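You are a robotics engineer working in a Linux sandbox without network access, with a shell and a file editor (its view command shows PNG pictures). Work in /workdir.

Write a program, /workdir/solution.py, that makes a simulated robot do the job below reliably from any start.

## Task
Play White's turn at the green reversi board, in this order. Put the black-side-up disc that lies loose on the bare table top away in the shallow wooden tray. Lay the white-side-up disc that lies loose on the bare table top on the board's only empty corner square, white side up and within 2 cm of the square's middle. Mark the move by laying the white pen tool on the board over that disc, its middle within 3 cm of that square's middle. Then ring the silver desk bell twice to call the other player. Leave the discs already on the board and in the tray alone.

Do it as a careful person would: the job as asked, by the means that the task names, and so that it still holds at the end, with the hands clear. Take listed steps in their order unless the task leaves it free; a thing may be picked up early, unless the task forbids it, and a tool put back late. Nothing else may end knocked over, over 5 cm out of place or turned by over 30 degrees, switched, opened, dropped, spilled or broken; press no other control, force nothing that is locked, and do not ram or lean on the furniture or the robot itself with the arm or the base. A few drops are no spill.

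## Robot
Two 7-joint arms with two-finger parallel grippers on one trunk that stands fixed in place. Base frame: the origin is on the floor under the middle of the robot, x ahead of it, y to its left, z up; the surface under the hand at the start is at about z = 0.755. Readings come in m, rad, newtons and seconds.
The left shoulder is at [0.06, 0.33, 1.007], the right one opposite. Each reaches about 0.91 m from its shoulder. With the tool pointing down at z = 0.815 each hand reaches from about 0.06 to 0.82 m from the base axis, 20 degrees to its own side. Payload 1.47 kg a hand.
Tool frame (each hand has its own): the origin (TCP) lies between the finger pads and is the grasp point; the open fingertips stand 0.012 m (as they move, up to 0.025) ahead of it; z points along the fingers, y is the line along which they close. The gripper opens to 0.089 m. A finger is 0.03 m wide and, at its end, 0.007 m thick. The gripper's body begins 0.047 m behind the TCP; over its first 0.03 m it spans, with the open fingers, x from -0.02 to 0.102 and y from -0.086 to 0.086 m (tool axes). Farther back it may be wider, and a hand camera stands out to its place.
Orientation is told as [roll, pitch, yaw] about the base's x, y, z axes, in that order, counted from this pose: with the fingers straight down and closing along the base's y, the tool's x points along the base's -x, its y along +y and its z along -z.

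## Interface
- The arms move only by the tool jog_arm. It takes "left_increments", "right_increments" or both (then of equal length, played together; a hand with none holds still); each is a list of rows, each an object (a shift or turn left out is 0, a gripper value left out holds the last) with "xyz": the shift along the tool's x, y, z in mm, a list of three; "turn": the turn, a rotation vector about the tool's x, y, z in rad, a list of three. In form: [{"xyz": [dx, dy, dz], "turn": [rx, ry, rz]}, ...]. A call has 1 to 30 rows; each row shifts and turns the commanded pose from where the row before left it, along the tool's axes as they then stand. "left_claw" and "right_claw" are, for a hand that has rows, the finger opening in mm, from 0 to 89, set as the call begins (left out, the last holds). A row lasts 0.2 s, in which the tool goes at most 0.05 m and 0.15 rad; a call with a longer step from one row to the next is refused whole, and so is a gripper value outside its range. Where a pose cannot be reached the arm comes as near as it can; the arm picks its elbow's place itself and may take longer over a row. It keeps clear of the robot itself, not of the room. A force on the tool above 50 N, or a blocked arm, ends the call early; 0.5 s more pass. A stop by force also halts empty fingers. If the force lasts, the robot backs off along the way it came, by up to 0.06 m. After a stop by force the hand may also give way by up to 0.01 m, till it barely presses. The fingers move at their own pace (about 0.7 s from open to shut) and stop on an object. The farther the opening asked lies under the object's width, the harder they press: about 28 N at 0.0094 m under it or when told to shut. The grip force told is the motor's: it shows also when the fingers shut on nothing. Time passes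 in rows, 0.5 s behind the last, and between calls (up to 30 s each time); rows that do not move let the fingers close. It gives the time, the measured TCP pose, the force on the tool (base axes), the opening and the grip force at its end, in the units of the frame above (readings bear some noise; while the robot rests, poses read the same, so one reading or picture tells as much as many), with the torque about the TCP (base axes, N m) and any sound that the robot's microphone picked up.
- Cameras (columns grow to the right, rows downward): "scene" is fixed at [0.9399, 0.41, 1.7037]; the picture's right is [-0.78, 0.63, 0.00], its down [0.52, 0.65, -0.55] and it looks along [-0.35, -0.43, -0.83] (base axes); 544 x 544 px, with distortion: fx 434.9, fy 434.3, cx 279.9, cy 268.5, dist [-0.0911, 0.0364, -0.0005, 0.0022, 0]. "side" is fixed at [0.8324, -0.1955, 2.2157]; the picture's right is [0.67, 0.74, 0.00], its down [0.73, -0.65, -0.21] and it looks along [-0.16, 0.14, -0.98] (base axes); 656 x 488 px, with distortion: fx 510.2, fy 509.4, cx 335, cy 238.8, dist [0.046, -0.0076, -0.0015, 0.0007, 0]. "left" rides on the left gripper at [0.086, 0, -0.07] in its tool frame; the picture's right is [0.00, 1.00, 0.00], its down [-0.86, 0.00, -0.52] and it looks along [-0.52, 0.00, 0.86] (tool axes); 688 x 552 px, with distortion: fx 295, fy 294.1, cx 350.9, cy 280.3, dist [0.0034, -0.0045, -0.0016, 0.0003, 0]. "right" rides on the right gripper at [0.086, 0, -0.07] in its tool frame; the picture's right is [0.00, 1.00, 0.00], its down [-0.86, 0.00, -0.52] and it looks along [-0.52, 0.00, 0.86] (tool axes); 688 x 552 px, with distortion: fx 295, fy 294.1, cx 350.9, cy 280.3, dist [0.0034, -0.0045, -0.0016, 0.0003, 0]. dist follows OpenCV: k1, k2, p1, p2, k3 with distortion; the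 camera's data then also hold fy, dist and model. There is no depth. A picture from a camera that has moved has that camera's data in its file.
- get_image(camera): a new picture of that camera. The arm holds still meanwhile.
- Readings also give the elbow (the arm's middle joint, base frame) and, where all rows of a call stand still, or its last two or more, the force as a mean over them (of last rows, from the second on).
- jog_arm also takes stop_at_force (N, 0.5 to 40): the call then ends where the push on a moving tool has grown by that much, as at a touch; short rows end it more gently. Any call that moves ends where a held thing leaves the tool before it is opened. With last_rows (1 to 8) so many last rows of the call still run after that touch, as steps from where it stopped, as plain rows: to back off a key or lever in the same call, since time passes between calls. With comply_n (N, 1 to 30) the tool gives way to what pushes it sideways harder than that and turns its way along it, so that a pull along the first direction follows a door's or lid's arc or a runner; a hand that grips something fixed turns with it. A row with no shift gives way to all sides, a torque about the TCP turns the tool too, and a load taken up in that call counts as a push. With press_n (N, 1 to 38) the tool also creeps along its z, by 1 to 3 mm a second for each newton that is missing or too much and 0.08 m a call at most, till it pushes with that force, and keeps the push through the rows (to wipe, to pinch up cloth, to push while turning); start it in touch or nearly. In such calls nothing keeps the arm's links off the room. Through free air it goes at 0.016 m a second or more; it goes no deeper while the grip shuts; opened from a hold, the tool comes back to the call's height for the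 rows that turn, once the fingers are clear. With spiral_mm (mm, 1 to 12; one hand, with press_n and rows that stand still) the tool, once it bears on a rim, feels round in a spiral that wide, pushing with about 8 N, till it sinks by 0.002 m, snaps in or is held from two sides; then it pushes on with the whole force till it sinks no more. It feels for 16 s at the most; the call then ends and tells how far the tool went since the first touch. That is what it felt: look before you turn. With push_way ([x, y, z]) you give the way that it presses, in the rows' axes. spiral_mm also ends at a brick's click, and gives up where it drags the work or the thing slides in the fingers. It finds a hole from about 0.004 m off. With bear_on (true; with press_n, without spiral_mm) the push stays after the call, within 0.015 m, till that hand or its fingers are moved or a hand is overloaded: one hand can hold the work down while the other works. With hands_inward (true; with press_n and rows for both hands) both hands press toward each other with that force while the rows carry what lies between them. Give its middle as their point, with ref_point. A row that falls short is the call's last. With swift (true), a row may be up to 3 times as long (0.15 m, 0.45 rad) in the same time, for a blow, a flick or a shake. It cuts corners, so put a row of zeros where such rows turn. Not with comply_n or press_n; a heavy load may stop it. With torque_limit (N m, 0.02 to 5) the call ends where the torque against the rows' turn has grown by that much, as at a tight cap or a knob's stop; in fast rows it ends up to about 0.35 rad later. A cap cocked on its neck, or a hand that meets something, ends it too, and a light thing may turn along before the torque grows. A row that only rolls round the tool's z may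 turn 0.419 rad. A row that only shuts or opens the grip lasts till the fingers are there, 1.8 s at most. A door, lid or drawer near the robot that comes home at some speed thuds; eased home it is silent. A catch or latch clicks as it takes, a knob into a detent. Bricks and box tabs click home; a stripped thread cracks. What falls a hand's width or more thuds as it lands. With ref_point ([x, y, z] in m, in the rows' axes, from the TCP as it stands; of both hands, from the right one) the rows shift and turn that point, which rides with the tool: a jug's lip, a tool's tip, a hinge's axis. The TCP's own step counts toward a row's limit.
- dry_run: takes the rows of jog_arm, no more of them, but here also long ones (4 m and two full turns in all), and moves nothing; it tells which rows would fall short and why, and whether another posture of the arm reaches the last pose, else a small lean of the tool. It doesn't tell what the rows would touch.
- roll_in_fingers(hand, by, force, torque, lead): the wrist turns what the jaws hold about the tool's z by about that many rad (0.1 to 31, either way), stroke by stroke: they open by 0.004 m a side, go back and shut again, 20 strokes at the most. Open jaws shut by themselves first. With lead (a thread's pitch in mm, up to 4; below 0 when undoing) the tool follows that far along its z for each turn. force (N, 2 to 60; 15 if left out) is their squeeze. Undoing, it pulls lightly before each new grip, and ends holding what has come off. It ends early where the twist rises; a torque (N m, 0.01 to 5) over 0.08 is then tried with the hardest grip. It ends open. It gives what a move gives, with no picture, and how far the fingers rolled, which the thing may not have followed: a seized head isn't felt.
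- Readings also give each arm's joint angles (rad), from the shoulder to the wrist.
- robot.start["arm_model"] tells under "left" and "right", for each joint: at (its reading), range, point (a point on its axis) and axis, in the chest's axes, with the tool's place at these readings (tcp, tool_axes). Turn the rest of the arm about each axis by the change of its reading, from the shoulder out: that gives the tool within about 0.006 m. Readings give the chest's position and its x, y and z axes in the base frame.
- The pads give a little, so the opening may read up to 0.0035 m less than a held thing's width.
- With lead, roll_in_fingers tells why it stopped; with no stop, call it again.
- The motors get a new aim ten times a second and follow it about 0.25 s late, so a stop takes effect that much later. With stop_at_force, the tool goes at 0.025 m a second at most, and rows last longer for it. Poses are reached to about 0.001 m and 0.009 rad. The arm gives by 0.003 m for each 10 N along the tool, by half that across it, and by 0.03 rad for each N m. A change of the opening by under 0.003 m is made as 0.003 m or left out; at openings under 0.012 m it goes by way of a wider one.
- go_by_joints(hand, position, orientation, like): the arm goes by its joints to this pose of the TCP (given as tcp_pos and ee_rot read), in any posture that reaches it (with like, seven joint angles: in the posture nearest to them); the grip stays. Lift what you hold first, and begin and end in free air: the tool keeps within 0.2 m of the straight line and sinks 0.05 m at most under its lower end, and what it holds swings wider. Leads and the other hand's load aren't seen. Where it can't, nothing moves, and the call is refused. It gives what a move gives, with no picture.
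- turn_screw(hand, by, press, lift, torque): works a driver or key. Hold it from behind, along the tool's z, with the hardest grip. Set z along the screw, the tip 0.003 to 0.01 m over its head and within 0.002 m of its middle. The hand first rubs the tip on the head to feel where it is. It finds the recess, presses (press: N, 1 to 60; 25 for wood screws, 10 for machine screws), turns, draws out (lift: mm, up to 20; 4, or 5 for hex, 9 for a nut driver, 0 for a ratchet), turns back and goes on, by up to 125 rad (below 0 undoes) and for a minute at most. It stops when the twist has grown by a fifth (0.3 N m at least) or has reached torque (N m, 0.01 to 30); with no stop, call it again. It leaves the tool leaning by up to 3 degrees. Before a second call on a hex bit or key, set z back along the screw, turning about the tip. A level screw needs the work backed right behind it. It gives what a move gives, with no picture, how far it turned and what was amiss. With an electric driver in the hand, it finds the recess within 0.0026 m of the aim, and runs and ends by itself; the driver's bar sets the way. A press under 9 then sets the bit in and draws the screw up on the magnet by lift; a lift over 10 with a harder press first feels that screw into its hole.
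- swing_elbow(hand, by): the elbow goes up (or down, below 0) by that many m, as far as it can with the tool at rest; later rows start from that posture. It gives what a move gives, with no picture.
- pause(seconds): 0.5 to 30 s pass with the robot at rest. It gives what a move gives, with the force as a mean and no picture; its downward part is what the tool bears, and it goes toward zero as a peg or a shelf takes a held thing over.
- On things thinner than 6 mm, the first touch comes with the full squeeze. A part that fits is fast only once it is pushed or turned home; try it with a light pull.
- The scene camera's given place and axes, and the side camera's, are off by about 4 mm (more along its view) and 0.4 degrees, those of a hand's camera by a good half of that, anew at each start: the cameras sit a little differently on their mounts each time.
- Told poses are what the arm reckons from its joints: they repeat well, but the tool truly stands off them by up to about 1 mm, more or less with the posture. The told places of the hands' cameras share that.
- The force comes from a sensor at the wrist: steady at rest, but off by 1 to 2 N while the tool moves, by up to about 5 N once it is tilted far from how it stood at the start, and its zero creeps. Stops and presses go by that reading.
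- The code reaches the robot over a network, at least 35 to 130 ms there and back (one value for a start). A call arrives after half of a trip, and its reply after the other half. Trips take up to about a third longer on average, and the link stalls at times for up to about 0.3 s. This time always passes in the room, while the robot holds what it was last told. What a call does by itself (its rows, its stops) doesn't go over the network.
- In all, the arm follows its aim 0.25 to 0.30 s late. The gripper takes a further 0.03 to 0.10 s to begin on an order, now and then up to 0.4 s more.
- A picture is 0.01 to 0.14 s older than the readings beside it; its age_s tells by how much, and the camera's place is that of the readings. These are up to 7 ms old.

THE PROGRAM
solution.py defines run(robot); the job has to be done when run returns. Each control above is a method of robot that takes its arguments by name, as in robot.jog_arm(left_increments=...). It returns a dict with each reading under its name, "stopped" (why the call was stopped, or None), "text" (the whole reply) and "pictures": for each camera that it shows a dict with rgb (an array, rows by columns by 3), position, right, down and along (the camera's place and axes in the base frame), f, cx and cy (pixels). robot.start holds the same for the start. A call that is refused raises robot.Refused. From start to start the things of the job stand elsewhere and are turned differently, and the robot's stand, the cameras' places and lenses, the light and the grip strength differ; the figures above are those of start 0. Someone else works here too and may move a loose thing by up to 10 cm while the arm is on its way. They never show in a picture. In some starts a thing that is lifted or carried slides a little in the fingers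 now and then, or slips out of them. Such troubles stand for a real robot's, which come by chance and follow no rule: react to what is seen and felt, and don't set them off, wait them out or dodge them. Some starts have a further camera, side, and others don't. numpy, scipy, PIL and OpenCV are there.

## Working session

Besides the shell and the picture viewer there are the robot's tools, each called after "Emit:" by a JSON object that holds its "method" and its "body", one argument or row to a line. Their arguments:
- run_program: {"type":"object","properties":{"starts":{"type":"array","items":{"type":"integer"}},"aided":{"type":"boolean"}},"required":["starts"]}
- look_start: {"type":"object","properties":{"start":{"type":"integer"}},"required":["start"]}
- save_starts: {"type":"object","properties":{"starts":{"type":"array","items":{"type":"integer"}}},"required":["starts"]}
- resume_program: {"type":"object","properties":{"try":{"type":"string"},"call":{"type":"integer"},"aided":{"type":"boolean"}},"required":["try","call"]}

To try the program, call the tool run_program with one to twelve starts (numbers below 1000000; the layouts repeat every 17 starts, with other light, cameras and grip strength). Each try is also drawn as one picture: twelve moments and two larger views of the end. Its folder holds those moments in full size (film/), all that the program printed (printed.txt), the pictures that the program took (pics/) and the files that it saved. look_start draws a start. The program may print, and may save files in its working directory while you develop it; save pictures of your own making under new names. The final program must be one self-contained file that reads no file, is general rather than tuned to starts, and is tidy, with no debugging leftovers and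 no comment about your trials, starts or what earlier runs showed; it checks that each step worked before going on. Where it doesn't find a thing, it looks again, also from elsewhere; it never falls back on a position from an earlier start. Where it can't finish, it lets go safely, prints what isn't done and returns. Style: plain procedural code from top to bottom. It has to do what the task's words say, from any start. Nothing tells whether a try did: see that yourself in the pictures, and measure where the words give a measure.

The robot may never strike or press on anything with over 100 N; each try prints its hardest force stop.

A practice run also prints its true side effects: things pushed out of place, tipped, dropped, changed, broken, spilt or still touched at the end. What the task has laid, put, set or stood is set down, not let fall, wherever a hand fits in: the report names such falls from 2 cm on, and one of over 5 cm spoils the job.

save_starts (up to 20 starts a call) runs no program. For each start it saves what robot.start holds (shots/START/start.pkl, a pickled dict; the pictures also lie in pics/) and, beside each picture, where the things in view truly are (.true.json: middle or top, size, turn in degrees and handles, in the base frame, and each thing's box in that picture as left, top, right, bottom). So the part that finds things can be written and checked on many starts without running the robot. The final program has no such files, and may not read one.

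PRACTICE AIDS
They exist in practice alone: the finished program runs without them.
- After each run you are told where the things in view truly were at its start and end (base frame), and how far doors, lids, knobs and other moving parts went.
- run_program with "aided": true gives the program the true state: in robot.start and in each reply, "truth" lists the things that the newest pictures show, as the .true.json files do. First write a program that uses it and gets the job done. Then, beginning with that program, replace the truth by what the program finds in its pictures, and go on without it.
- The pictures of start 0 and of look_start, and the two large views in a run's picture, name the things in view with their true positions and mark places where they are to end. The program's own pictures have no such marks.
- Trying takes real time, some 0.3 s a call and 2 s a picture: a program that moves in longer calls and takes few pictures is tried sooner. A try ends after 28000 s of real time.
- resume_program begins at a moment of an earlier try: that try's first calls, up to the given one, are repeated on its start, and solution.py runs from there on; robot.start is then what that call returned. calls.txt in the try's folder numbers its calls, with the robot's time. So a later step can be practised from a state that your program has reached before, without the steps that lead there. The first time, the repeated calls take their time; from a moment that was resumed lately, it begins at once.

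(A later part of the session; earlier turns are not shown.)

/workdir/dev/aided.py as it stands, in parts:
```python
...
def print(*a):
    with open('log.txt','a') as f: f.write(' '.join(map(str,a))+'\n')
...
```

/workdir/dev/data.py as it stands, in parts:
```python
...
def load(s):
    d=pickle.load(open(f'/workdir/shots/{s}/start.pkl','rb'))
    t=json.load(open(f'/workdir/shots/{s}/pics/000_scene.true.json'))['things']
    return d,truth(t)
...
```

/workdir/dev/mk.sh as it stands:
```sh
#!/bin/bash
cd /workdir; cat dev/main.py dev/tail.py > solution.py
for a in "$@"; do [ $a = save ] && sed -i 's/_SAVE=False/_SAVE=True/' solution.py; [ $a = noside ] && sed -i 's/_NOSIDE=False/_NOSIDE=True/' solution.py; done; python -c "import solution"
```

View /workdir/runs/028_start1001/film.png

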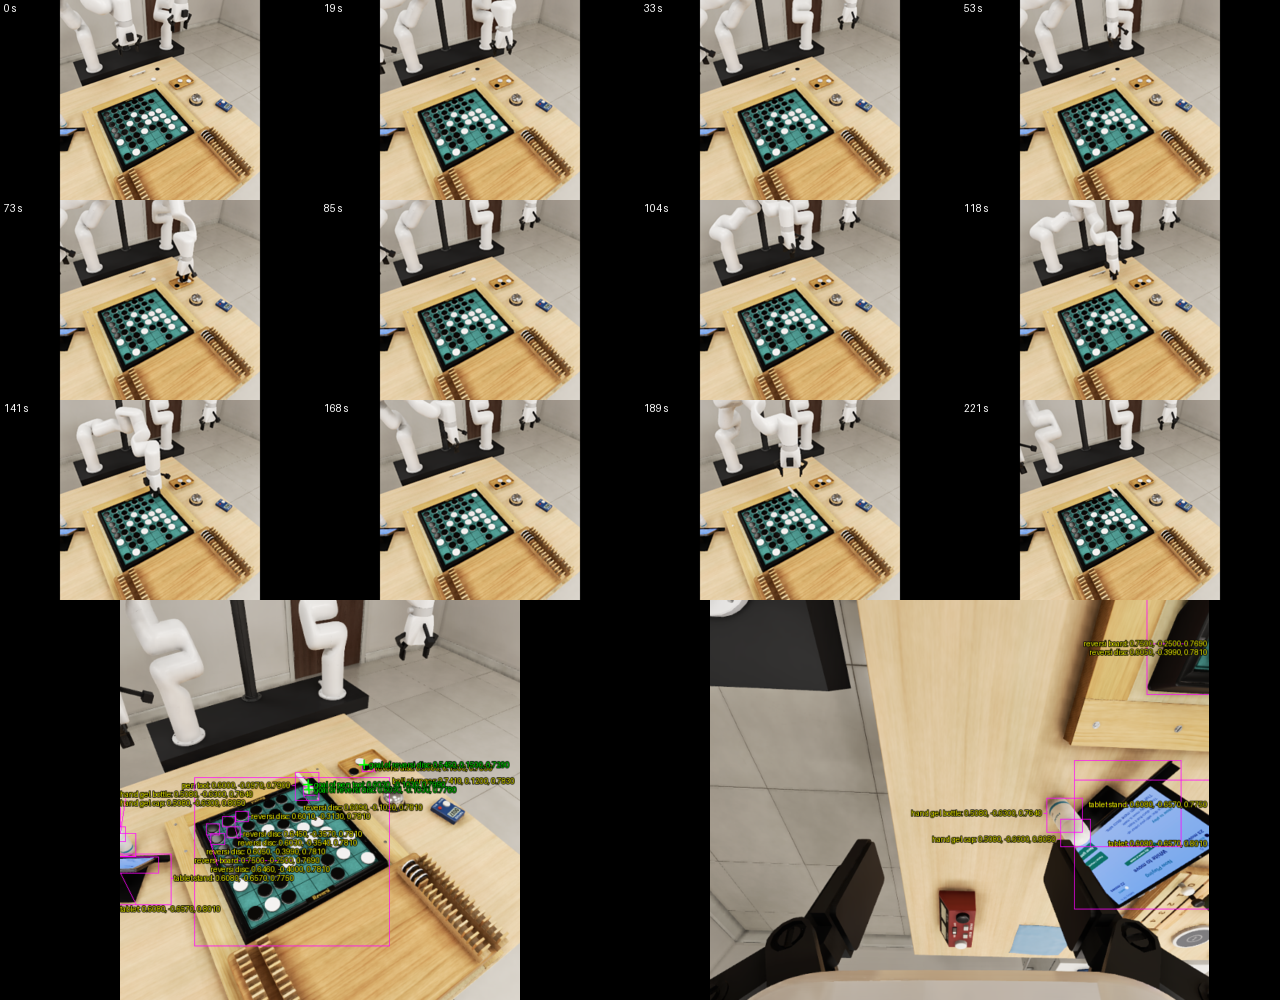

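```bash
cd /workdir; ls runs/028_start1001/pics | grep png | tr '\n' ' '; cat runs/028_start1001/pics/$(ls runs/028_start1001/pics | grep json | tail -1); cat > dev/ends.py <<'E'
import sys,glob,json,numpy as np,cv2,re
sys.path.insert(0,'/workdir/dev'); import main as M
tiles=[]
for d in sorted(glob.glob(f'/workdir/runs/{sys.argv[1]}_*'),key=lambda f:int(re.search(r'start(\d+)',f)[1])):
    f=sorted(glob.glob(d+'/pics/*_right.png'))[-1]
    im=cv2.imread(f)[10:290,210:490]; im=cv2.resize(im,(320,320),interpolation=cv2.INTER_CUBIC)
    cv2.putText(im,d.split('start')[1],(4,20),0,0.7,(0,0,255),2); tiles.append(im)
while len(tiles)%4: tiles.append(tiles[0]*0)
cv2.imwrite('/workdir/m0.png',np.vstack([np.hstack(tiles[i:i+4]) for i in range(0,len(tiles),4)]))
E
python dev/ends.py 028
```

```text
000_left.png 000_right.png 000_scene.png 000_side.png 004_right.png 008_left.png 010_left.png 013_left.png 015_left.png 019_right.png 021_right.png 025_left.png 028_left.png 030_left.png 032_left.png 035_left.png 037_left.png 040_left.png 042_left.png 044_left.png 046_left.png 049_left.png 051_left.png 053_left.png 056_left.png 067_left.png 069_left.png 073_right.png 075_right.png 078_right.png 081_right.png 083_right.png 086_right.png 088_right.png 090_right.png 092_right.png 095_right.png 097_right.png 105_right.png 107_right.png 110_right.png 112_right.png 115_right.png 125_right.png 127_right.png 130_right.png 132_right.png 134_right.png 136_right.png 138_right.png 146_right.png 148_right.png 151_right.png 153_right.png 155_right.png 167_right.png 169_right.png 171_right.png 173_right.png 175_right.png 177_right.png 181_left.png 183_left.png {"position": [0.791, 0.1025, 1.015], "right": [-0.2925, -0.9563, -0.0043], "down": [-0.8209, 0.2487, 0.5141], "along": [-0.4905, 0.1538, -0.8577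], "f": 295.0, "cx": 350.9, "cy": 280.3, "fy": 294.1, "dist": [0.0034, -0.0045, -0.0016, 0.0003, 0], "model": "radial", "age_s": 0.05}
```

View /workdir/m0.png

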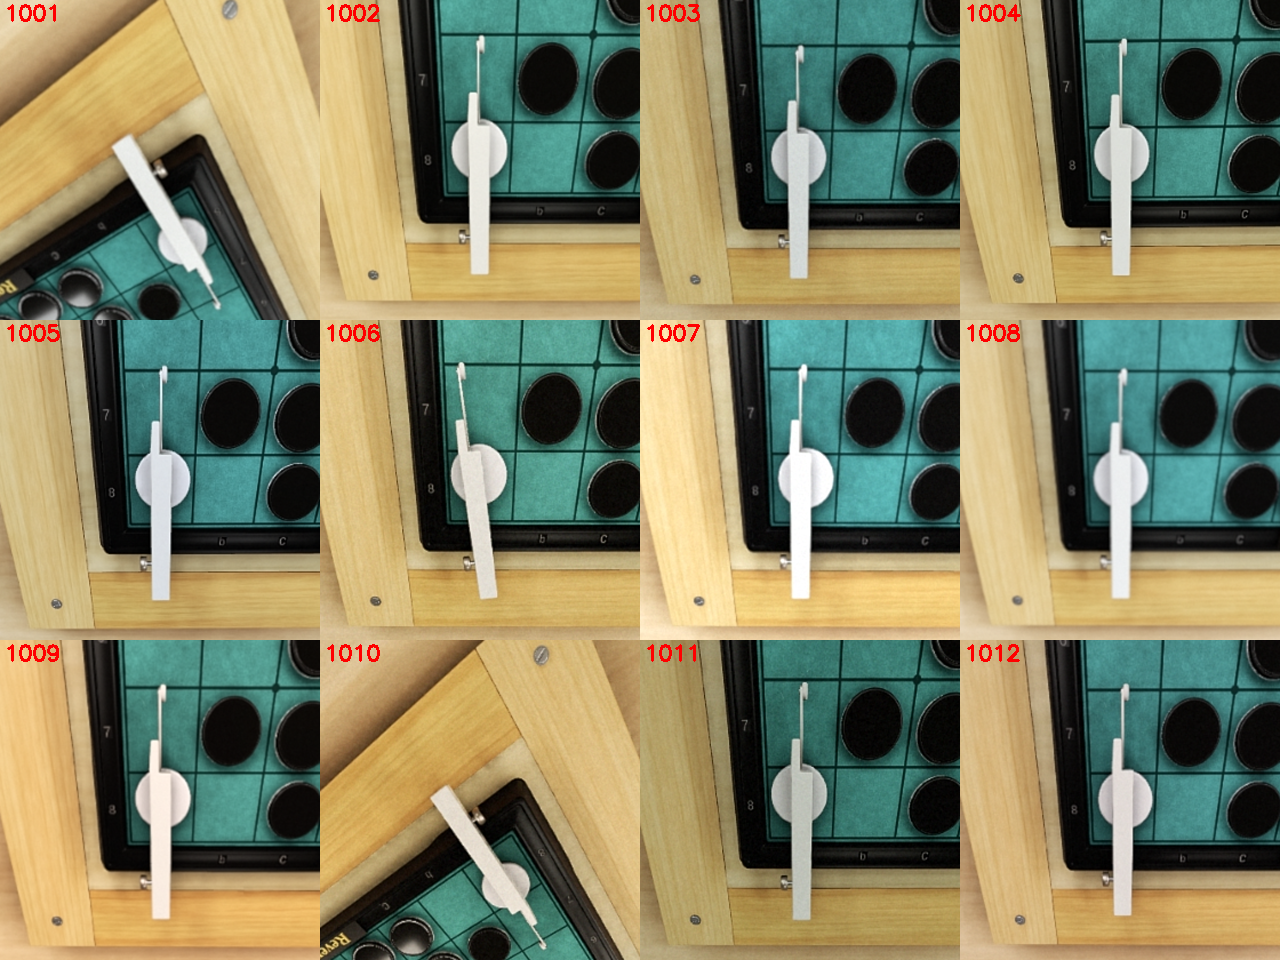

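```bash
cd /workdir; cat > dev/seq.py <<'E'
import sys,glob,re
for d in sorted(glob.glob(f'/workdir/runs/{sys.argv[1]}_*'),key=lambda f:int(re.search(r'start(\d+)',f)[1])):
    import json
    pics=[f for f in sorted(glob.glob(d+'/pics/*.json')) if not f.split('/')[-1].startswith('000')]
    L=[l.split() for l in open(d+'/calls.txt')]; out=[]; k=0; n=0
    for w in L:
        if w[-1]=='jog_arm': n+=1
        else:
            z=json.load(open(pics[k]))['position'][2]; name=pics[k].split('/')[-1][:5]; k+=1
            if n>=5: out.append(f'[{n} jogs]')
            if z<0.9 or n>=5: out.append(name+('v' if z<0.9 else ''))
            n=0
    print(d.split('start')[1],' '.join(out),f'[{n} jogs]')
E
python dev/seq.py 028
```

```text
1001 053_lv 056_lv [8 jogs] 067_l 095_rv 097_rv [6 jogs] 105_r 112_rv 115_rv [8 jogs] 125_r 136_rv 138_rv [6 jogs] 146_r 153_rv 155_rv [9 jogs] 167_r [9 jogs]
1002 049_lv 052_lv [8 jogs] 063_l 095_rv 098_rv [8 jogs] 109_r 121_rv 123_rv [9 jogs] 135_r [9 jogs]
1003 039_lv 042_lv [8 jogs] 053_l 077_rv 079_rv [8 jogs] 090_r 103_rv 105_rv [9 jogs] 117_r [9 jogs]
1004 038_lv 040_lv [8 jogs] 052_l 080_rv 082_rv [8 jogs] 094_r 106_rv 108_rv [9 jogs] 120_r [9 jogs]
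1005 040_lv 043_lv [8 jogs] 054_l 080_rv 083_rv [8 jogs] 094_r 106_rv 123_rv 125_rv [6 jogs] 133_r 140_rv 142_rv [7 jogs] 151_r 157_rv 160_rv [9 jogs] 171_r [9 jogs]
1006 041_lv 044_lv [8 jogs] 055_l 083_rv 086_rv [8 jogs] 097_r 109_rv 111_rv [7 jogs] 121_r 127_rv 130_rv [11 jogs] 151_r [9 jogs]
1007 049_lv 052_lv [8 jogs] 063_l 087_rv 089_rv [8 jogs] 100_r 112_rv 114_rv [9 jogs] 126_r [9 jogs]
1008 049_lv 052_lv [8 jogs] 063_l 093_rv 095_rv [8 jogs] 107_r 118_rv 120_rv [9 jogs] 132_r [9 jogs]
1009 050_lv 053_lv [8 jogs] 064_l 088_rv 090_rv [8 jogs] 101_r 113_rv 115_rv [9 jogs] 127_r [9 jogs]
1010 039_lv 041_lv [8 jogs] 052_l 080_rv 082_rv [8 jogs] 094_r 105_rv 108_rv [9 jogs] 119_r [9 jogs]
1011 055_lv 058_lv [8 jogs] 069_l 093_rv 103_rv 105_rv [8 jogs] 115_r 127_rv 129_rv [9 jogs] 141_r [9 jogs]
1012 050_lv 053_lv [8 jogs] 064_l 092_rv 102_rv 105_rv [8 jogs] 115_r 127_rv 129_rv [9 jogs] 141_r [9 jogs]
```

```bash
cd /workdir; python - <<'E'
import cv2,numpy as np
sets=[(1001,[92,105,134,146]),(1005,[104,106,133,151]),(1006,[107,121,130,151]),(1011,[91,93,96,103]),(1012,[90,92,95,102])]
import glob
rows=[]
for s,ns in sets:
    fs=sorted(glob.glob(f'runs/028_start{s}/pics/*_right.png')); idx=np.array([int(f.split('/')[-1][:3]) for f in fs])
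    r=[]
    for n in ns:
        f=fs[np.argmin(abs(idx-n))]; im=cv2.resize(cv2.imread(f),(344,276),interpolation=cv2.INTER_AREA)
        cv2.putText(im,f"{s} {f.split('/')[-1][:3]}",(4,20),0,0.7,(0,0,255),2); r.append(im)
    rows.append(np.hstack(r))
cv2.imwrite('m1.png',np.vstack(rows))
E
sed -n 112,142p runs/028_start1006/calls.txt | tr '\n' ';'; ls runs/028_start1006/pics | grep png | tail -14 | tr '\n' ' '
```

```text
112 152.4 s get_image;113 153.5 s jog_arm;114 153.5 s get_image;115 155.3 s jog_arm;116 158.4 s jog_arm;117 159.2 s jog_arm;118 160.4 s jog_arm;119 161.2 s jog_arm;120 162.3 s jog_arm;121 164.9 s jog_arm;122 167.2 s jog_arm;123 168.2 s jog_arm;124 169.6 s jog_arm;125 171.0 s jog_arm;126 171.1 s get_image;127 172.1 s jog_arm;128 172.2 s get_image;129 175.6 s jog_arm;130 180.0 s jog_arm;131 180.0 s get_image;132 181.1 s jog_arm;133 181.2 s get_image;134 182.2 s jog_arm;135 184.3 s jog_arm;136 188.0 s jog_arm;137 188.8 s jog_arm;138 192.3 s jog_arm;139 193.1 s jog_arm;140 195.0 s jog_arm;141 196.2 s jog_arm;142 199.9 s jog_arm;109_right.png 111_right.png 121_right.png 123_right.png 125_right.png 127_right.png 130_right.png 133_right.png 135_right.png 137_right.png 151_right.png 153_right.png 157_left.png 159_left.png 
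```

View /workdir/m1.png

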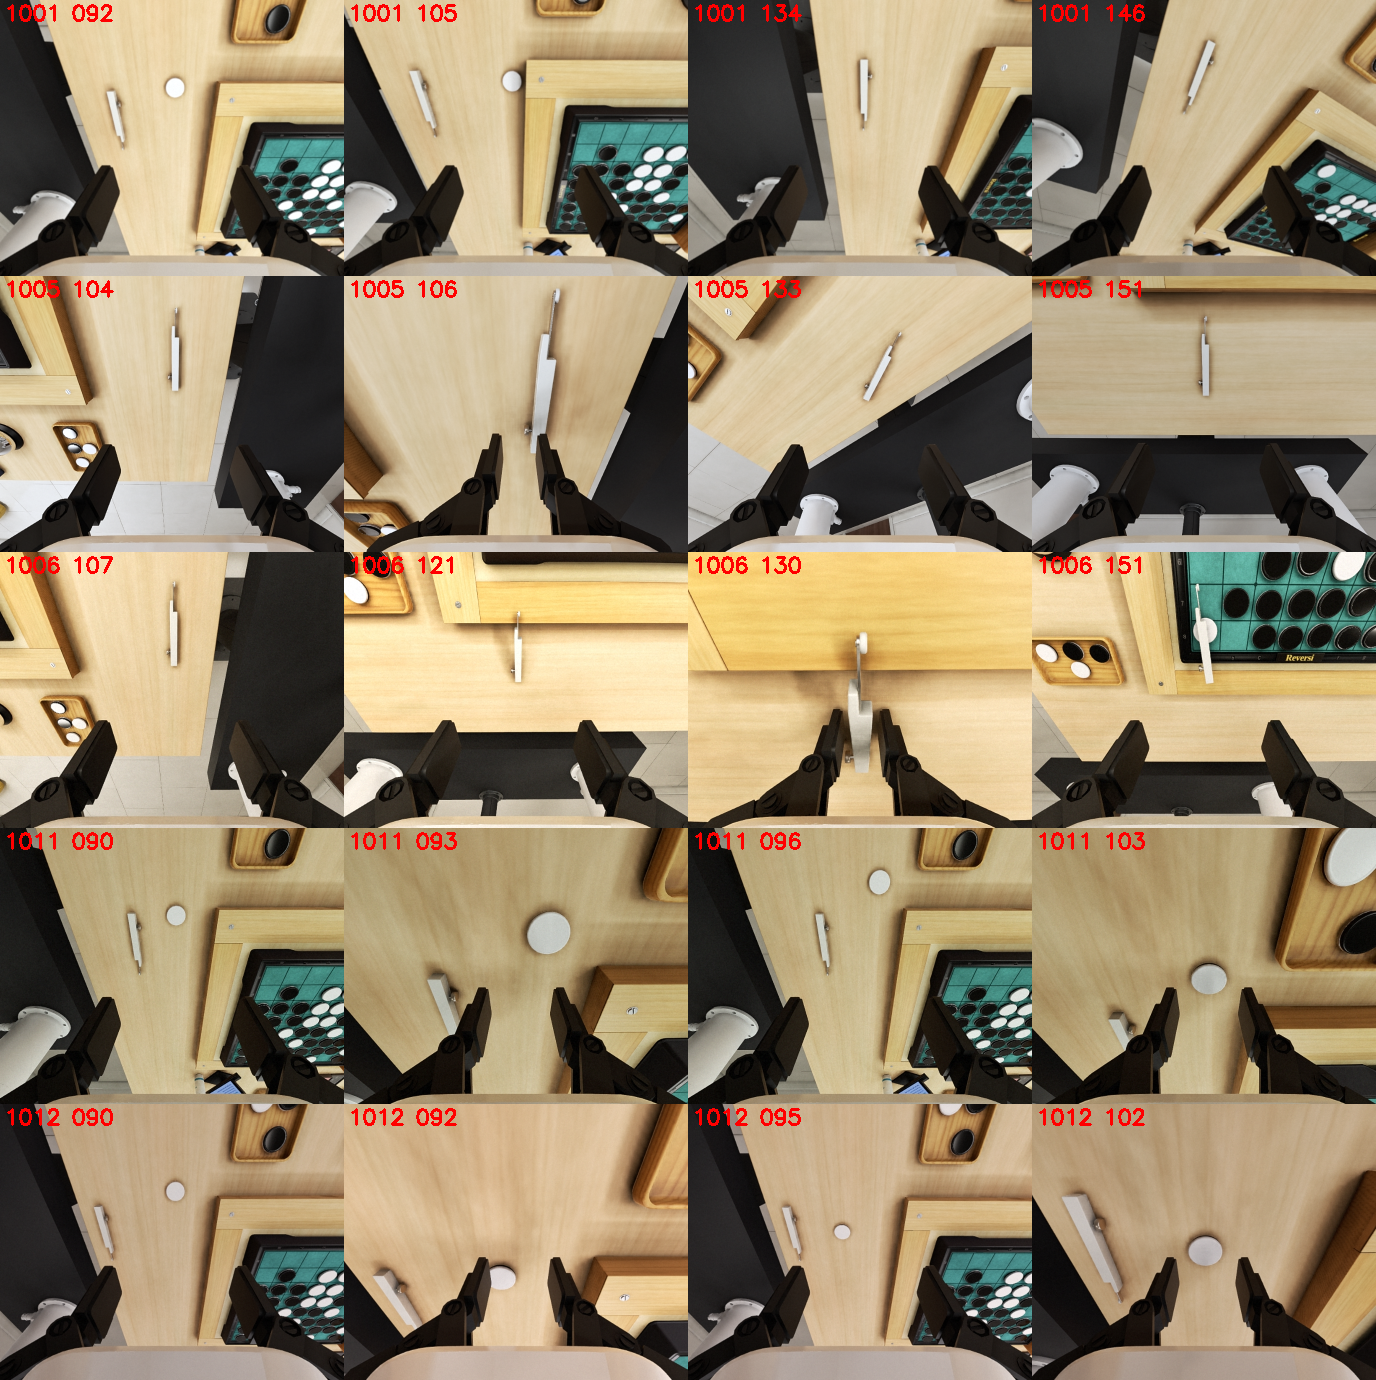

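```bash
cd /workdir; for d in shots/*; do [ -f $d/pics/000_side.png ] || ls $d/pics | grep -q side || echo -n "$d "; done; echo; for d in runs/*; do ls $d/pics 2>/dev/null | grep -q side || echo -n "$d "; done; echo; dev/mk.sh noside; tail -4 solution.py
```

```text
        return r
_run=run; _SAVE=False; _NOSIDE=True
def run(robot):
    _run(_Proxy(robot))
```

Emit:
{"method": "run_program", "body": {
  "starts": [157,158,159,160,161,162,163,164],
  "aided": true
}}

```text
start 157: the program ran to its end; ended at 186 s after 113 calls; force stops 0; side effects: none; picture: runs/029_start157/film.png
truly, at the start (base frame, m): reversi disc middle [0.371, 0.109, 0.728], turned -50.0 degrees; disc tray top [0.595, 0.15, 0.729], turned -90.0 degrees; reversi disc middle [0.464, 0.026, 0.728], turned 43.0 degrees; board square a eight top [0.653, -0.103, 0.778], turned -90.0 degrees; pen tool middle [0.344, -0.071, 0.73], turned -90.0 degrees; reversi board middle [0.8, -0.25, 0.769], turned -90.0 degrees; bell plunger middle [0.79, 0.12, 0.783], slid to -0.0 (shut 0.0, open 0.005); reversi disc middle [0.651, -0.228, 0.781], turned -171.0 degrees; reversi disc middle [0.652, -0.189, 0.781], turned 78.0 degrees; reversi disc middle [0.654, -0.271, 0.781], turned -60.0 degrees; reversi disc middle [0.651, -0.313, 0.781], turned -23.0 degrees; reversi disc middle [0.693, -0.187, 0.781], turned -70.0 degrees; reversi disc middle [0.694, -0.23, 0.781], turned 41.0 degrees; reversi disc middle [0.695, -0.269, 0.781], turned 115.0 degrees; reversi disc middle [0.695, -0.143, 0.781], turned 179.0 degrees; reversi disc middle [0.653, -0.354, 0.781], turned 51.0 degrees
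truly, at the end (base frame, m): reversi disc middle [0.618, 0.149, 0.733], turned -51.0 degrees; disc tray top [0.595, 0.15, 0.729], turned -90.0 degrees; reversi disc middle [0.66, -0.104, 0.781], turned 43.0 degrees; board square a eight top [0.653, -0.103, 0.778], turned -90.0 degrees; pen tool middle [0.648, -0.102, 0.79], turned 0.0 degrees; reversi board middle [0.8, -0.25, 0.769], turned -90.0 degrees; bell plunger middle [0.791, 0.12, 0.783], slid to -0.0 (shut 0.0, open 0.005); hand gel cap middle [0.558, -0.63, 0.805], turned -70.0 degrees; hand gel bottle middle [0.558, -0.63, 0.764], turned -70.0 degrees; tablet middle [0.658, -0.657, 0.801], turned -118.0 degrees; reversi disc middle [0.655, -0.399, 0.781], turned 88.0 degrees; reversi disc middle [0.653, -0.354, 0.781], turned 51.0 degrees; tablet stand middle [0.658, -0.657, 0.775], turned -118.0 degrees; reversi disc middle [0.651, -0.313, 0.781], turned -23.0 degrees; reversi disc middle [0.696, -0.4, 0.781], turned -77.0 degrees; black clock key middle [0.402, -0.896, 0.779], slid to -0.0 (shut 0.0, open 0.004)
truly, parts that move: bell plunger slides from 0 (shut) to 5 (open) mm: -0 at the start, -0 to 5 on the way, -0 at the end; black clock key slides from 0 (shut) to 4 (open) mm: -0 at the start, -0 to -0 on the way, -0 at the end; zero key slides from 0 (shut) to 2 (open) mm: -0 at the start, -0 to -0 on the way, -0 at the end; count key slides from 0 (shut) to 3 (open) mm: -0 at the start, -0 to -0 on the way, -0 at the end
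White's turn is played.

start 158: the program ran to its end; ended at 198 s after 130 calls; force stops 0; side effects: none; picture: runs/029_start158/film.png
truly, at the start (base frame, m): reversi disc middle [0.448, 0.172, 0.728], turned -108.0 degrees; disc tray top [0.595, 0.2, 0.729], turned -90.0 degrees; reversi disc middle [0.443, 0.027, 0.728], turned -19.0 degrees; board square a eight top [0.653, -0.053, 0.778], turned -90.0 degrees; pen tool middle [0.372, -0.011, 0.73], turned -90.0 degrees; reversi board middle [0.8, -0.2, 0.769], turned -90.0 degrees; bell plunger middle [0.79, 0.17, 0.783], slid to -0.0 (shut 0.0, open 0.005); reversi disc middle [0.652, -0.139, 0.781], turned 78.0 degrees; reversi disc middle [0.579, 0.2, 0.733], turned -40.0 degrees; reversi disc middle [0.651, -0.178, 0.781], turned -171.0 degrees; reversi disc middle [0.613, 0.25, 0.733], turned -90.0 degrees; disc tray middle [0.595, 0.2, 0.733], turned -90.0 degrees; reversi disc middle [0.695, -0.093, 0.781], turned 179.0 degrees; reversi disc middle [0.654, -0.221, 0.781], turned -60.0 degrees; reversi disc middle [0.693, -0.137, 0.781], turned -70.0 degrees; reversi disc middle [0.612, 0.15, 0.733], turned 10.0 degrees
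truly, at the end (base frame, m): reversi disc middle [0.618, 0.202, 0.733], turned -108.0 degrees; disc tray top [0.595, 0.2, 0.729], turned -90.0 degrees; reversi disc middle [0.659, -0.052, 0.781], turned -20.0 degrees; board square a eight top [0.653, -0.053, 0.778], turned -90.0 degrees; pen tool middle [0.647, -0.05, 0.79], turned 0.0 degrees; reversi board middle [0.8, -0.2, 0.769], turned -90.0 degrees; bell plunger middle [0.791, 0.17, 0.783], slid to -0.0 (shut 0.0, open 0.005); hand gel cap middle [0.558, -0.58, 0.805], turned -70.0 degrees; hand gel bottle middle [0.558, -0.58, 0.764], turned -70.0 degrees; tablet middle [0.658, -0.607, 0.801], turned -118.0 degrees; black clock key middle [0.402, -0.846, 0.779], slid to -0.0 (shut 0.0, open 0.004); tablet stand middle [0.658, -0.607, 0.775], turned -118.0 degrees; reversi disc middle [0.655, -0.349, 0.781], turned 88.0 degrees; reversi disc middle [0.653, -0.304, 0.781], turned 51.0 degrees; reversi disc middle [0.696, -0.35, 0.781], turned -77.0 degrees; reversi disc middle [0.651, -0.263, 0.781], turned -23.0 degrees
truly, parts that move: bell plunger slides from 0 (shut) to 5 (open) mm: -0 at the start, -0 to 5 on the way, -0 at the end; black clock key slides from 0 (shut) to 4 (open) mm: -0 at the start, -0 to -0 on the way, -0 at the end; zero key slides from 0 (shut) to 2 (open) mm: -0 at the start, -0 to -0 on the way, -0 at the end; count key slides from 0 (shut) to 3 (open) mm: -0 at the start, -0 to -0 on the way, -0 at the end
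White's turn is played.

start 159: the program ran to its end; ended at 190 s after 125 calls; force stops 0; side effects: none; picture: runs/029_start159/film.png
truly, at the start (base frame, m): reversi disc middle [0.377, 0.124, 0.728], turned 132.0 degrees; disc tray top [0.595, 0.15, 0.729], turned -90.0 degrees; reversi disc middle [0.44, 0.0, 0.728], turned -90.0 degrees; board square a eight top [0.653, -0.103, 0.778], turned -90.0 degrees; pen tool middle [0.323, -0.063, 0.73], turned -90.0 degrees; reversi board middle [0.8, -0.25, 0.769], turned -90.0 degrees; bell plunger middle [0.79, 0.12, 0.783], slid to -0.0 (shut 0.0, open 0.005); reversi disc middle [0.579, 0.15, 0.733], turned -40.0 degrees; reversi disc middle [0.613, 0.2, 0.733], turned -90.0 degrees; disc tray middle [0.595, 0.15, 0.733], turned -90.0 degrees; reversi disc middle [0.612, 0.1, 0.733], turned 10.0 degrees; reversi disc middle [0.652, -0.189, 0.781], turned 78.0 degrees; reversi disc middle [0.651, -0.228, 0.781], turned -171.0 degrees; reversi disc middle [0.654, -0.271, 0.781], turned -60.0 degrees; reversi disc middle [0.695, -0.143, 0.781], turned 179.0 degrees; reversi disc middle [0.693, -0.187, 0.781], turned -70.0 degrees
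truly, at the end (base frame, m): reversi disc middle [0.616, 0.15, 0.733], turned 132.0 degrees; disc tray top [0.595, 0.15, 0.729], turned -90.0 degrees; reversi disc middle [0.659, -0.103, 0.781], turned -90.0 degrees; board square a eight top [0.653, -0.103, 0.778], turned -90.0 degrees; pen tool middle [0.648, -0.098, 0.79], turned 0.0 degrees; reversi board middle [0.8, -0.25, 0.769], turned -90.0 degrees; bell plunger middle [0.791, 0.12, 0.783], slid to -0.0 (shut 0.0, open 0.005); hand gel cap middle [0.558, -0.63, 0.805], turned -70.0 degrees; hand gel bottle middle [0.558, -0.63, 0.764], turned -70.0 degrees; tablet middle [0.658, -0.657, 0.801], turned -118.0 degrees; reversi disc middle [0.655, -0.399, 0.781], turned 88.0 degrees; reversi disc middle [0.653, -0.354, 0.781], turned 51.0 degrees; tablet stand middle [0.658, -0.657, 0.775], turned -118.0 degrees; reversi disc middle [0.651, -0.313, 0.781], turned -23.0 degrees; reversi disc middle [0.696, -0.4, 0.781], turned -77.0 degrees; black clock key middle [0.402, -0.896, 0.779], slid to -0.0 (shut 0.0, open 0.004)
truly, parts that move: bell plunger slides from 0 (shut) to 5 (open) mm: -0 at the start, -0 to 5 on the way, -0 at the end; black clock key slides from 0 (shut) to 4 (open) mm: -0 at the start, -0 to -0 on the way, -0 at the end; zero key slides from 0 (shut) to 2 (open) mm: -0 at the start, -0 to -0 on the way, -0 at the end; count key slides from 0 (shut) to 3 (open) mm: -0 at the start, -0 to -0 on the way, -0 at the end
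White's turn is played.

start 160: the program ran to its end; ended at 161 s after 117 calls; force stops 0; side effects: none; picture: runs/029_start160/film.png
truly, at the start (base frame, m): reversi disc middle [0.39, 0.11, 0.728], turned -90.0 degrees; disc tray top [0.545, 0.15, 0.729], turned -90.0 degrees; reversi disc middle [0.425, 0.032, 0.728], turned -82.0 degrees; board square a eight top [0.603, -0.103, 0.778], turned -90.0 degrees; pen tool middle [0.353, -0.051, 0.73], turned -90.0 degrees; reversi board middle [0.75, -0.25, 0.769], turned -90.0 degrees; bell plunger middle [0.74, 0.12, 0.783], slid to -0.0 (shut 0.0, open 0.005); reversi disc middle [0.602, -0.189, 0.781], turned 78.0 degrees; reversi disc middle [0.601, -0.228, 0.781], turned -171.0 degrees; reversi disc middle [0.645, -0.143, 0.781], turned 179.0 degrees; reversi disc middle [0.643, -0.187, 0.781], turned -70.0 degrees; reversi disc middle [0.604, -0.271, 0.781], turned -60.0 degrees; reversi disc middle [0.644, -0.23, 0.781], turned 41.0 degrees; reversi disc middle [0.563, 0.2, 0.733], turned -90.0 degrees; reversi disc middle [0.529, 0.15, 0.733], turned -40.0 degrees; disc tray middle [0.545, 0.15, 0.733], turned -90.0 degrees
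truly, at the end (base frame, m): reversi disc middle [0.568, 0.148, 0.733], turned -90.0 degrees; disc tray top [0.545, 0.15, 0.729], turned -90.0 degrees; reversi disc middle [0.608, -0.104, 0.781], turned -82.0 degrees; board square a eight top [0.603, -0.103, 0.778], turned -90.0 degrees; pen tool middle [0.598, -0.1, 0.79], turned 0.0 degrees; reversi board middle [0.75, -0.25, 0.769], turned -90.0 degrees; bell plunger middle [0.741, 0.12, 0.783], slid to -0.0 (shut 0.0, open 0.005); hand gel cap middle [0.508, -0.63, 0.805], turned -70.0 degrees; hand gel bottle middle [0.508, -0.63, 0.764], turned -70.0 degrees; tablet middle [0.608, -0.657, 0.801], turned -118.0 degrees; reversi disc middle [0.605, -0.399, 0.781], turned 88.0 degrees; reversi disc middle [0.603, -0.354, 0.781], turned 51.0 degrees; tablet stand middle [0.608, -0.657, 0.775], turned -118.0 degrees; reversi disc middle [0.646, -0.4, 0.781], turned -77.0 degrees; reversi disc middle [0.601, -0.313, 0.781], turned -23.0 degrees; reversi disc middle [0.645, -0.357, 0.781], turned 14.0 degrees
truly, parts that move: bell plunger slides from 0 (shut) to 5 (open) mm: -0 at the start, -0 to 4.8 on the way, -0 at the end; zero key slides from 0 (shut) to 2 (open) mm: -0 at the start, -0 to -0 on the way, -0 at the end; count key slides from 0 (shut) to 3 (open) mm: -0 at the start, -0 to -0 on the way, -0 at the end
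White's turn is played.

start 161: the program ran to its end; ended at 201 s after 143 calls; force stops 0; side effects: none; picture: runs/029_start161/film.png
truly, at the start (base frame, m): reversi disc middle [0.353, 0.021, 0.728], turned -146.0 degrees; disc tray top [0.545, 0.1, 0.729], turned -90.0 degrees; reversi disc middle [0.415, -0.051, 0.728], turned -136.0 degrees; board square a eight top [0.603, -0.153, 0.778], turned -90.0 degrees; pen tool middle [0.338, -0.113, 0.73], turned -90.0 degrees; reversi board middle [0.75, -0.3, 0.769], turned -90.0 degrees; bell plunger middle [0.74, 0.07, 0.783], slid to -0.0 (shut 0.0, open 0.005); reversi disc middle [0.529, 0.1, 0.733], turned -40.0 degrees; disc tray middle [0.545, 0.1, 0.733], turned -90.0 degrees; reversi disc middle [0.563, 0.15, 0.733], turned -90.0 degrees; reversi disc middle [0.602, -0.239, 0.781], turned 78.0 degrees; reversi disc middle [0.562, 0.05, 0.733], turned 10.0 degrees; reversi disc middle [0.601, -0.278, 0.781], turned -171.0 degrees; reversi disc middle [0.645, -0.193, 0.781], turned 179.0 degrees; reversi disc middle [0.643, -0.237, 0.781], turned -70.0 degrees; reversi disc middle [0.604, -0.321, 0.781], turned -60.0 degrees
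truly, at the end (base frame, m): reversi disc middle [0.567, 0.099, 0.733], turned -144.0 degrees; disc tray top [0.545, 0.1, 0.729], turned -90.0 degrees; reversi disc middle [0.609, -0.154, 0.781], turned -136.0 degrees; board square a eight top [0.603, -0.153, 0.778], turned -90.0 degrees; pen tool middle [0.596, -0.148, 0.79], turned 0.0 degrees; reversi board middle [0.75, -0.3, 0.769], turned -90.0 degrees; bell plunger middle [0.741, 0.07, 0.783], slid to -0.0 (shut 0.0, open 0.005); hand gel cap middle [0.508, -0.68, 0.805], turned -70.0 degrees; hand gel bottle middle [0.508, -0.68, 0.764], turned -70.0 degrees; reversi disc middle [0.605, -0.449, 0.781], turned 88.0 degrees; reversi disc middle [0.603, -0.404, 0.781], turned 51.0 degrees; reversi disc middle [0.601, -0.363, 0.781], turned -23.0 degrees; reversi disc middle [0.646, -0.45, 0.781], turned -77.0 degrees; tablet middle [0.608, -0.707, 0.801], turned -118.0 degrees; reversi disc middle [0.645, -0.407, 0.781], turned 14.0 degrees; reversi disc middle [0.604, -0.321, 0.781], turned -60.0 degrees
truly, parts that move: bell plunger slides from 0 (shut) to 5 (open) mm: -0 at the start, -0 to 4.9 on the way, -0 at the end; zero key slides from 0 (shut) to 2 (open) mm: -0 at the start, -0 to -0 on the way, -0 at the end; count key slides from 0 (shut) to 3 (open) mm: -0 at the start, -0 to -0 on the way, -0 at the end
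White's turn is played.

start 162: the program ran to its end; ended at 175 s after 123 calls; force stops 0; side effects: none; picture: runs/029_start162/film.png
truly, at the start (base frame, m): reversi disc middle [0.328, 0.127, 0.728], turned 163.0 degrees; disc tray top [0.545, 0.15, 0.729], turned -90.0 degrees; reversi disc middle [0.406, 0.021, 0.728], turned 176.0 degrees; board square a eight top [0.603, -0.103, 0.778], turned -90.0 degrees; pen tool middle [0.257, -0.073, 0.73], turned -90.0 degrees; reversi board middle [0.75, -0.25, 0.769], turned -90.0 degrees; bell plunger middle [0.74, 0.12, 0.783], slid to -0.0 (shut 0.0, open 0.005); reversi disc middle [0.602, -0.189, 0.781], turned 78.0 degrees; reversi disc middle [0.645, -0.143, 0.781], turned 179.0 degrees; reversi disc middle [0.601, -0.228, 0.781], turned -171.0 degrees; reversi disc middle [0.643, -0.187, 0.781], turned -70.0 degrees; reversi disc middle [0.644, -0.23, 0.781], turned 41.0 degrees; reversi disc middle [0.604, -0.271, 0.781], turned -60.0 degrees; reversi disc middle [0.687, -0.186, 0.781], turned 142.0 degrees; reversi disc middle [0.645, -0.269, 0.781], turned 115.0 degrees; reversi disc middle [0.691, -0.228, 0.781], turned -144.0 degrees
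truly, at the end (base frame, m): reversi disc middle [0.568, 0.15, 0.733], turned 163.0 degrees; disc tray top [0.545, 0.15, 0.729], turned -90.0 degrees; reversi disc middle [0.61, -0.102, 0.781], turned 176.0 degrees; board square a eight top [0.603, -0.103, 0.778], turned -90.0 degrees; pen tool middle [0.599, -0.098, 0.79], turned 0.0 degrees; reversi board middle [0.75, -0.25, 0.769], turned -90.0 degrees; bell plunger middle [0.74, 0.12, 0.783], slid to -0.0 (shut 0.0, open 0.005); hand gel cap middle [0.508, -0.63, 0.805], turned -70.0 degrees; hand gel bottle middle [0.508, -0.63, 0.764], turned -70.0 degrees; tablet middle [0.608, -0.657, 0.801], turned -118.0 degrees; reversi disc middle [0.605, -0.399, 0.781], turned 88.0 degrees; reversi disc middle [0.603, -0.354, 0.781], turned 51.0 degrees; tablet stand middle [0.608, -0.657, 0.775], turned -118.0 degrees; reversi disc middle [0.646, -0.4, 0.781], turned -77.0 degrees; reversi disc middle [0.601, -0.313, 0.781], turned -23.0 degrees; reversi disc middle [0.645, -0.357, 0.781], turned 14.0 degrees
truly, parts that move: bell plunger slides from 0 (shut) to 5 (open) mm: -0 at the start, -0 to 4.8 on the way, -0 at the end; zero key slides from 0 (shut) to 2 (open) mm: -0 at the start, -0 to -0 on the way, -0 at the end; count key slides from 0 (shut) to 3 (open) mm: -0 at the start, -0 to -0 on the way, -0 at the end
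White's turn is played.

start 163: the program ran to its end; ended at 165 s after 123 calls; force stops 0; side effects: none; picture: runs/029_start163/film.png
truly, at the start (base frame, m): reversi disc middle [0.381, 0.132, 0.728], turned 2.0 degrees; disc tray top [0.545, 0.15, 0.729], turned -90.0 degrees; reversi disc middle [0.448, 0.031, 0.728], turned 123.0 degrees; board square a eight top [0.603, -0.103, 0.778], turned -90.0 degrees; pen tool middle [0.276, -0.07, 0.73], turned -90.0 degrees; reversi board middle [0.75, -0.25, 0.769], turned -90.0 degrees; bell plunger middle [0.74, 0.12, 0.783], slid to -0.0 (shut 0.0, open 0.005); reversi disc middle [0.602, -0.189, 0.781], turned 78.0 degrees; reversi disc middle [0.601, -0.228, 0.781], turned -171.0 degrees; reversi disc middle [0.645, -0.143, 0.781], turned 179.0 degrees; reversi disc middle [0.643, -0.187, 0.781], turned -70.0 degrees; reversi disc middle [0.604, -0.271, 0.781], turned -60.0 degrees; reversi disc middle [0.644, -0.23, 0.781], turned 41.0 degrees; reversi disc middle [0.687, -0.186, 0.781], turned 142.0 degrees; reversi disc middle [0.645, -0.269, 0.781], turned 115.0 degrees; reversi disc middle [0.529, 0.15, 0.733], turned -40.0 degrees
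truly, at the end (base frame, m): reversi disc middle [0.567, 0.149, 0.733], turned 2.0 degrees; disc tray top [0.545, 0.15, 0.729], turned -90.0 degrees; reversi disc middle [0.61, -0.103, 0.781], turned 113.0 degrees; board square a eight top [0.603, -0.103, 0.778], turned -90.0 degrees; pen tool middle [0.599, -0.098, 0.79], turned 0.0 degrees; reversi board middle [0.75, -0.25, 0.769], turned -90.0 degrees; bell plunger middle [0.74, 0.12, 0.783], slid to -0.0 (shut 0.0, open 0.005); hand gel cap middle [0.508, -0.63, 0.805], turned -70.0 degrees; hand gel bottle middle [0.508, -0.63, 0.764], turned -70.0 degrees; tablet middle [0.608, -0.657, 0.801], turned -118.0 degrees; reversi disc middle [0.605, -0.399, 0.781], turned 88.0 degrees; reversi disc middle [0.603, -0.354, 0.781], turned 51.0 degrees; tablet stand middle [0.608, -0.657, 0.775], turned -118.0 degrees; reversi disc middle [0.646, -0.4, 0.781], turned -77.0 degrees; reversi disc middle [0.601, -0.313, 0.781], turned -23.0 degrees; reversi disc middle [0.645, -0.357, 0.781], turned 14.0 degrees
truly, parts that move: bell plunger slides from 0 (shut) to 5 (open) mm: -0 at the start, -0 to 4.8 on the way, -0 at the end; zero key slides from 0 (shut) to 2 (open) mm: -0 at the start, -0 to -0 on the way, -0 at the end; count key slides from 0 (shut) to 3 (open) mm: -0 at the start, -0 to -0 on the way, -0 at the end
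White's turn is played.

start 164: the program ran to its end; ended at 179 s after 121 calls; force stops 0; side effects: none; picture: runs/029_start164/film.png
truly, at the start (base frame, m): reversi disc middle [0.416, 0.129, 0.728], turned -177.0 degrees; disc tray top [0.545, 0.15, 0.729], turned -90.0 degrees; reversi disc middle [0.394, -0.019, 0.728], turned 109.0 degrees; board square a eight top [0.603, -0.103, 0.778], turned -90.0 degrees; pen tool middle [0.277, -0.058, 0.73], turned -90.0 degrees; reversi board middle [0.75, -0.25, 0.769], turned -90.0 degrees; bell plunger middle [0.74, 0.12, 0.783], slid to -0.0 (shut 0.0, open 0.005); reversi disc middle [0.602, -0.189, 0.781], turned 78.0 degrees; reversi disc middle [0.601, -0.228, 0.781], turned -171.0 degrees; reversi disc middle [0.645, -0.143, 0.781], turned 179.0 degrees; reversi disc middle [0.643, -0.186, 0.781], turned -70.0 degrees; reversi disc middle [0.604, -0.27, 0.781], turned -60.0 degrees; reversi disc middle [0.644, -0.23, 0.781], turned 41.0 degrees; reversi disc middle [0.601, -0.313, 0.781], turned -23.0 degrees; reversi disc middle [0.645, -0.269, 0.781], turned 115.0 degrees; reversi disc middle [0.687, -0.186, 0.781], turned 142.0 degrees
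truly, at the end (base frame, m): reversi disc middle [0.568, 0.151, 0.733], turned -176.0 degrees; disc tray top [0.545, 0.15, 0.729], turned -90.0 degrees; reversi disc middle [0.61, -0.102, 0.781], turned 109.0 degrees; board square a eight top [0.603, -0.103, 0.778], turned -90.0 degrees; pen tool middle [0.6, -0.098, 0.79], turned 0.0 degrees; reversi board middle [0.75, -0.25, 0.769], turned -90.0 degrees; bell plunger middle [0.741, 0.12, 0.783], slid to -0.0 (shut 0.0, open 0.005); hand gel cap middle [0.508, -0.63, 0.805], turned -70.0 degrees; hand gel bottle middle [0.508, -0.63, 0.764], turned -70.0 degrees; tablet middle [0.608, -0.656, 0.801], turned -118.0 degrees; reversi disc middle [0.605, -0.399, 0.781], turned 88.0 degrees; reversi disc middle [0.604, -0.354, 0.781], turned 51.0 degrees; tablet stand middle [0.609, -0.657, 0.775], turned -118.0 degrees; reversi disc middle [0.646, -0.399, 0.781], turned -77.0 degrees; reversi disc middle [0.601, -0.313, 0.781], turned -23.0 degrees; reversi disc middle [0.645, -0.357, 0.781], turned 14.0 degrees
truly, parts that move: bell plunger slides from 0 (shut) to 5 (open) mm: -0 at the start, -0 to 4.7 on the way, -0 at the end; zero key slides from 0 (shut) to 2 (open) mm: -0 at the start, -0 to -0 on the way, -0 at the end; count key slides from 0 (shut) to 3 (open) mm: -0 at the start, -0 to -0 on the way, -0 at the end
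White's turn is played.
```

```bash
cd /workdir; python dev/sm.py 029; cp dev/main.py solution.py; md5sum solution.py runs/028_start1001/solution.py
```

```text
029_start157 186.1 black[23, -1] white[7, -1] pen[-5, 1] q7 2.128 clicks 2 sup [1, 1, 1, 0.81, 0.81]
029_start158 198.2 black[23, 2] white[6, 1] pen[-6, 3] q7 2.704 clicks 2 sup [1, 1, 1, 0.9, 0.79]
      133.1 still_there pen; 133.1 pick_up pen
029_start159 190.0 black[21, 0] white[6, 0] pen[-5, 5] q7 2.03 clicks 2 sup [1, 1, 1, 1, 0.85]
029_start160 160.9 black[23, -2] white[5, -1] pen[-5, 3] q7 2.611 clicks 2 sup [0.72, 1, 1, 0.85, 0.85]
029_start161 201.2 black[22, -1] white[6, -1] pen[-7, 5] q7 2.937 clicks 2 sup [0.89, 1, 1, 0.88, 0.71]
      69.5 left the tool; the commanded pose is now the ; 69.5 carry black
029_start162 174.9 black[23, 0] white[7, 1] pen[-4, 5] q7 2.347 clicks 2 sup [0.7, 1, 1, 0.9, 0.71]
      11.3 observe bell
029_start163 164.8 black[22, -1] white[7, 0] pen[-4, 5] q7 2.381 clicks 2 sup [0.75, 0.98, 1, 0.94, 0.94]
029_start164 178.9 black[23, 1] white[7, 1] pen[-3, 5] q7 2.789 clicks 2 sup [0.73, 0.98, 1, 0.85, 0.83]
3fa2af215933ec439d9d616bb8e64feb  solution.py
3fa2af215933ec439d9d616bb8e64feb  runs/028_start1001/solution.py
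```

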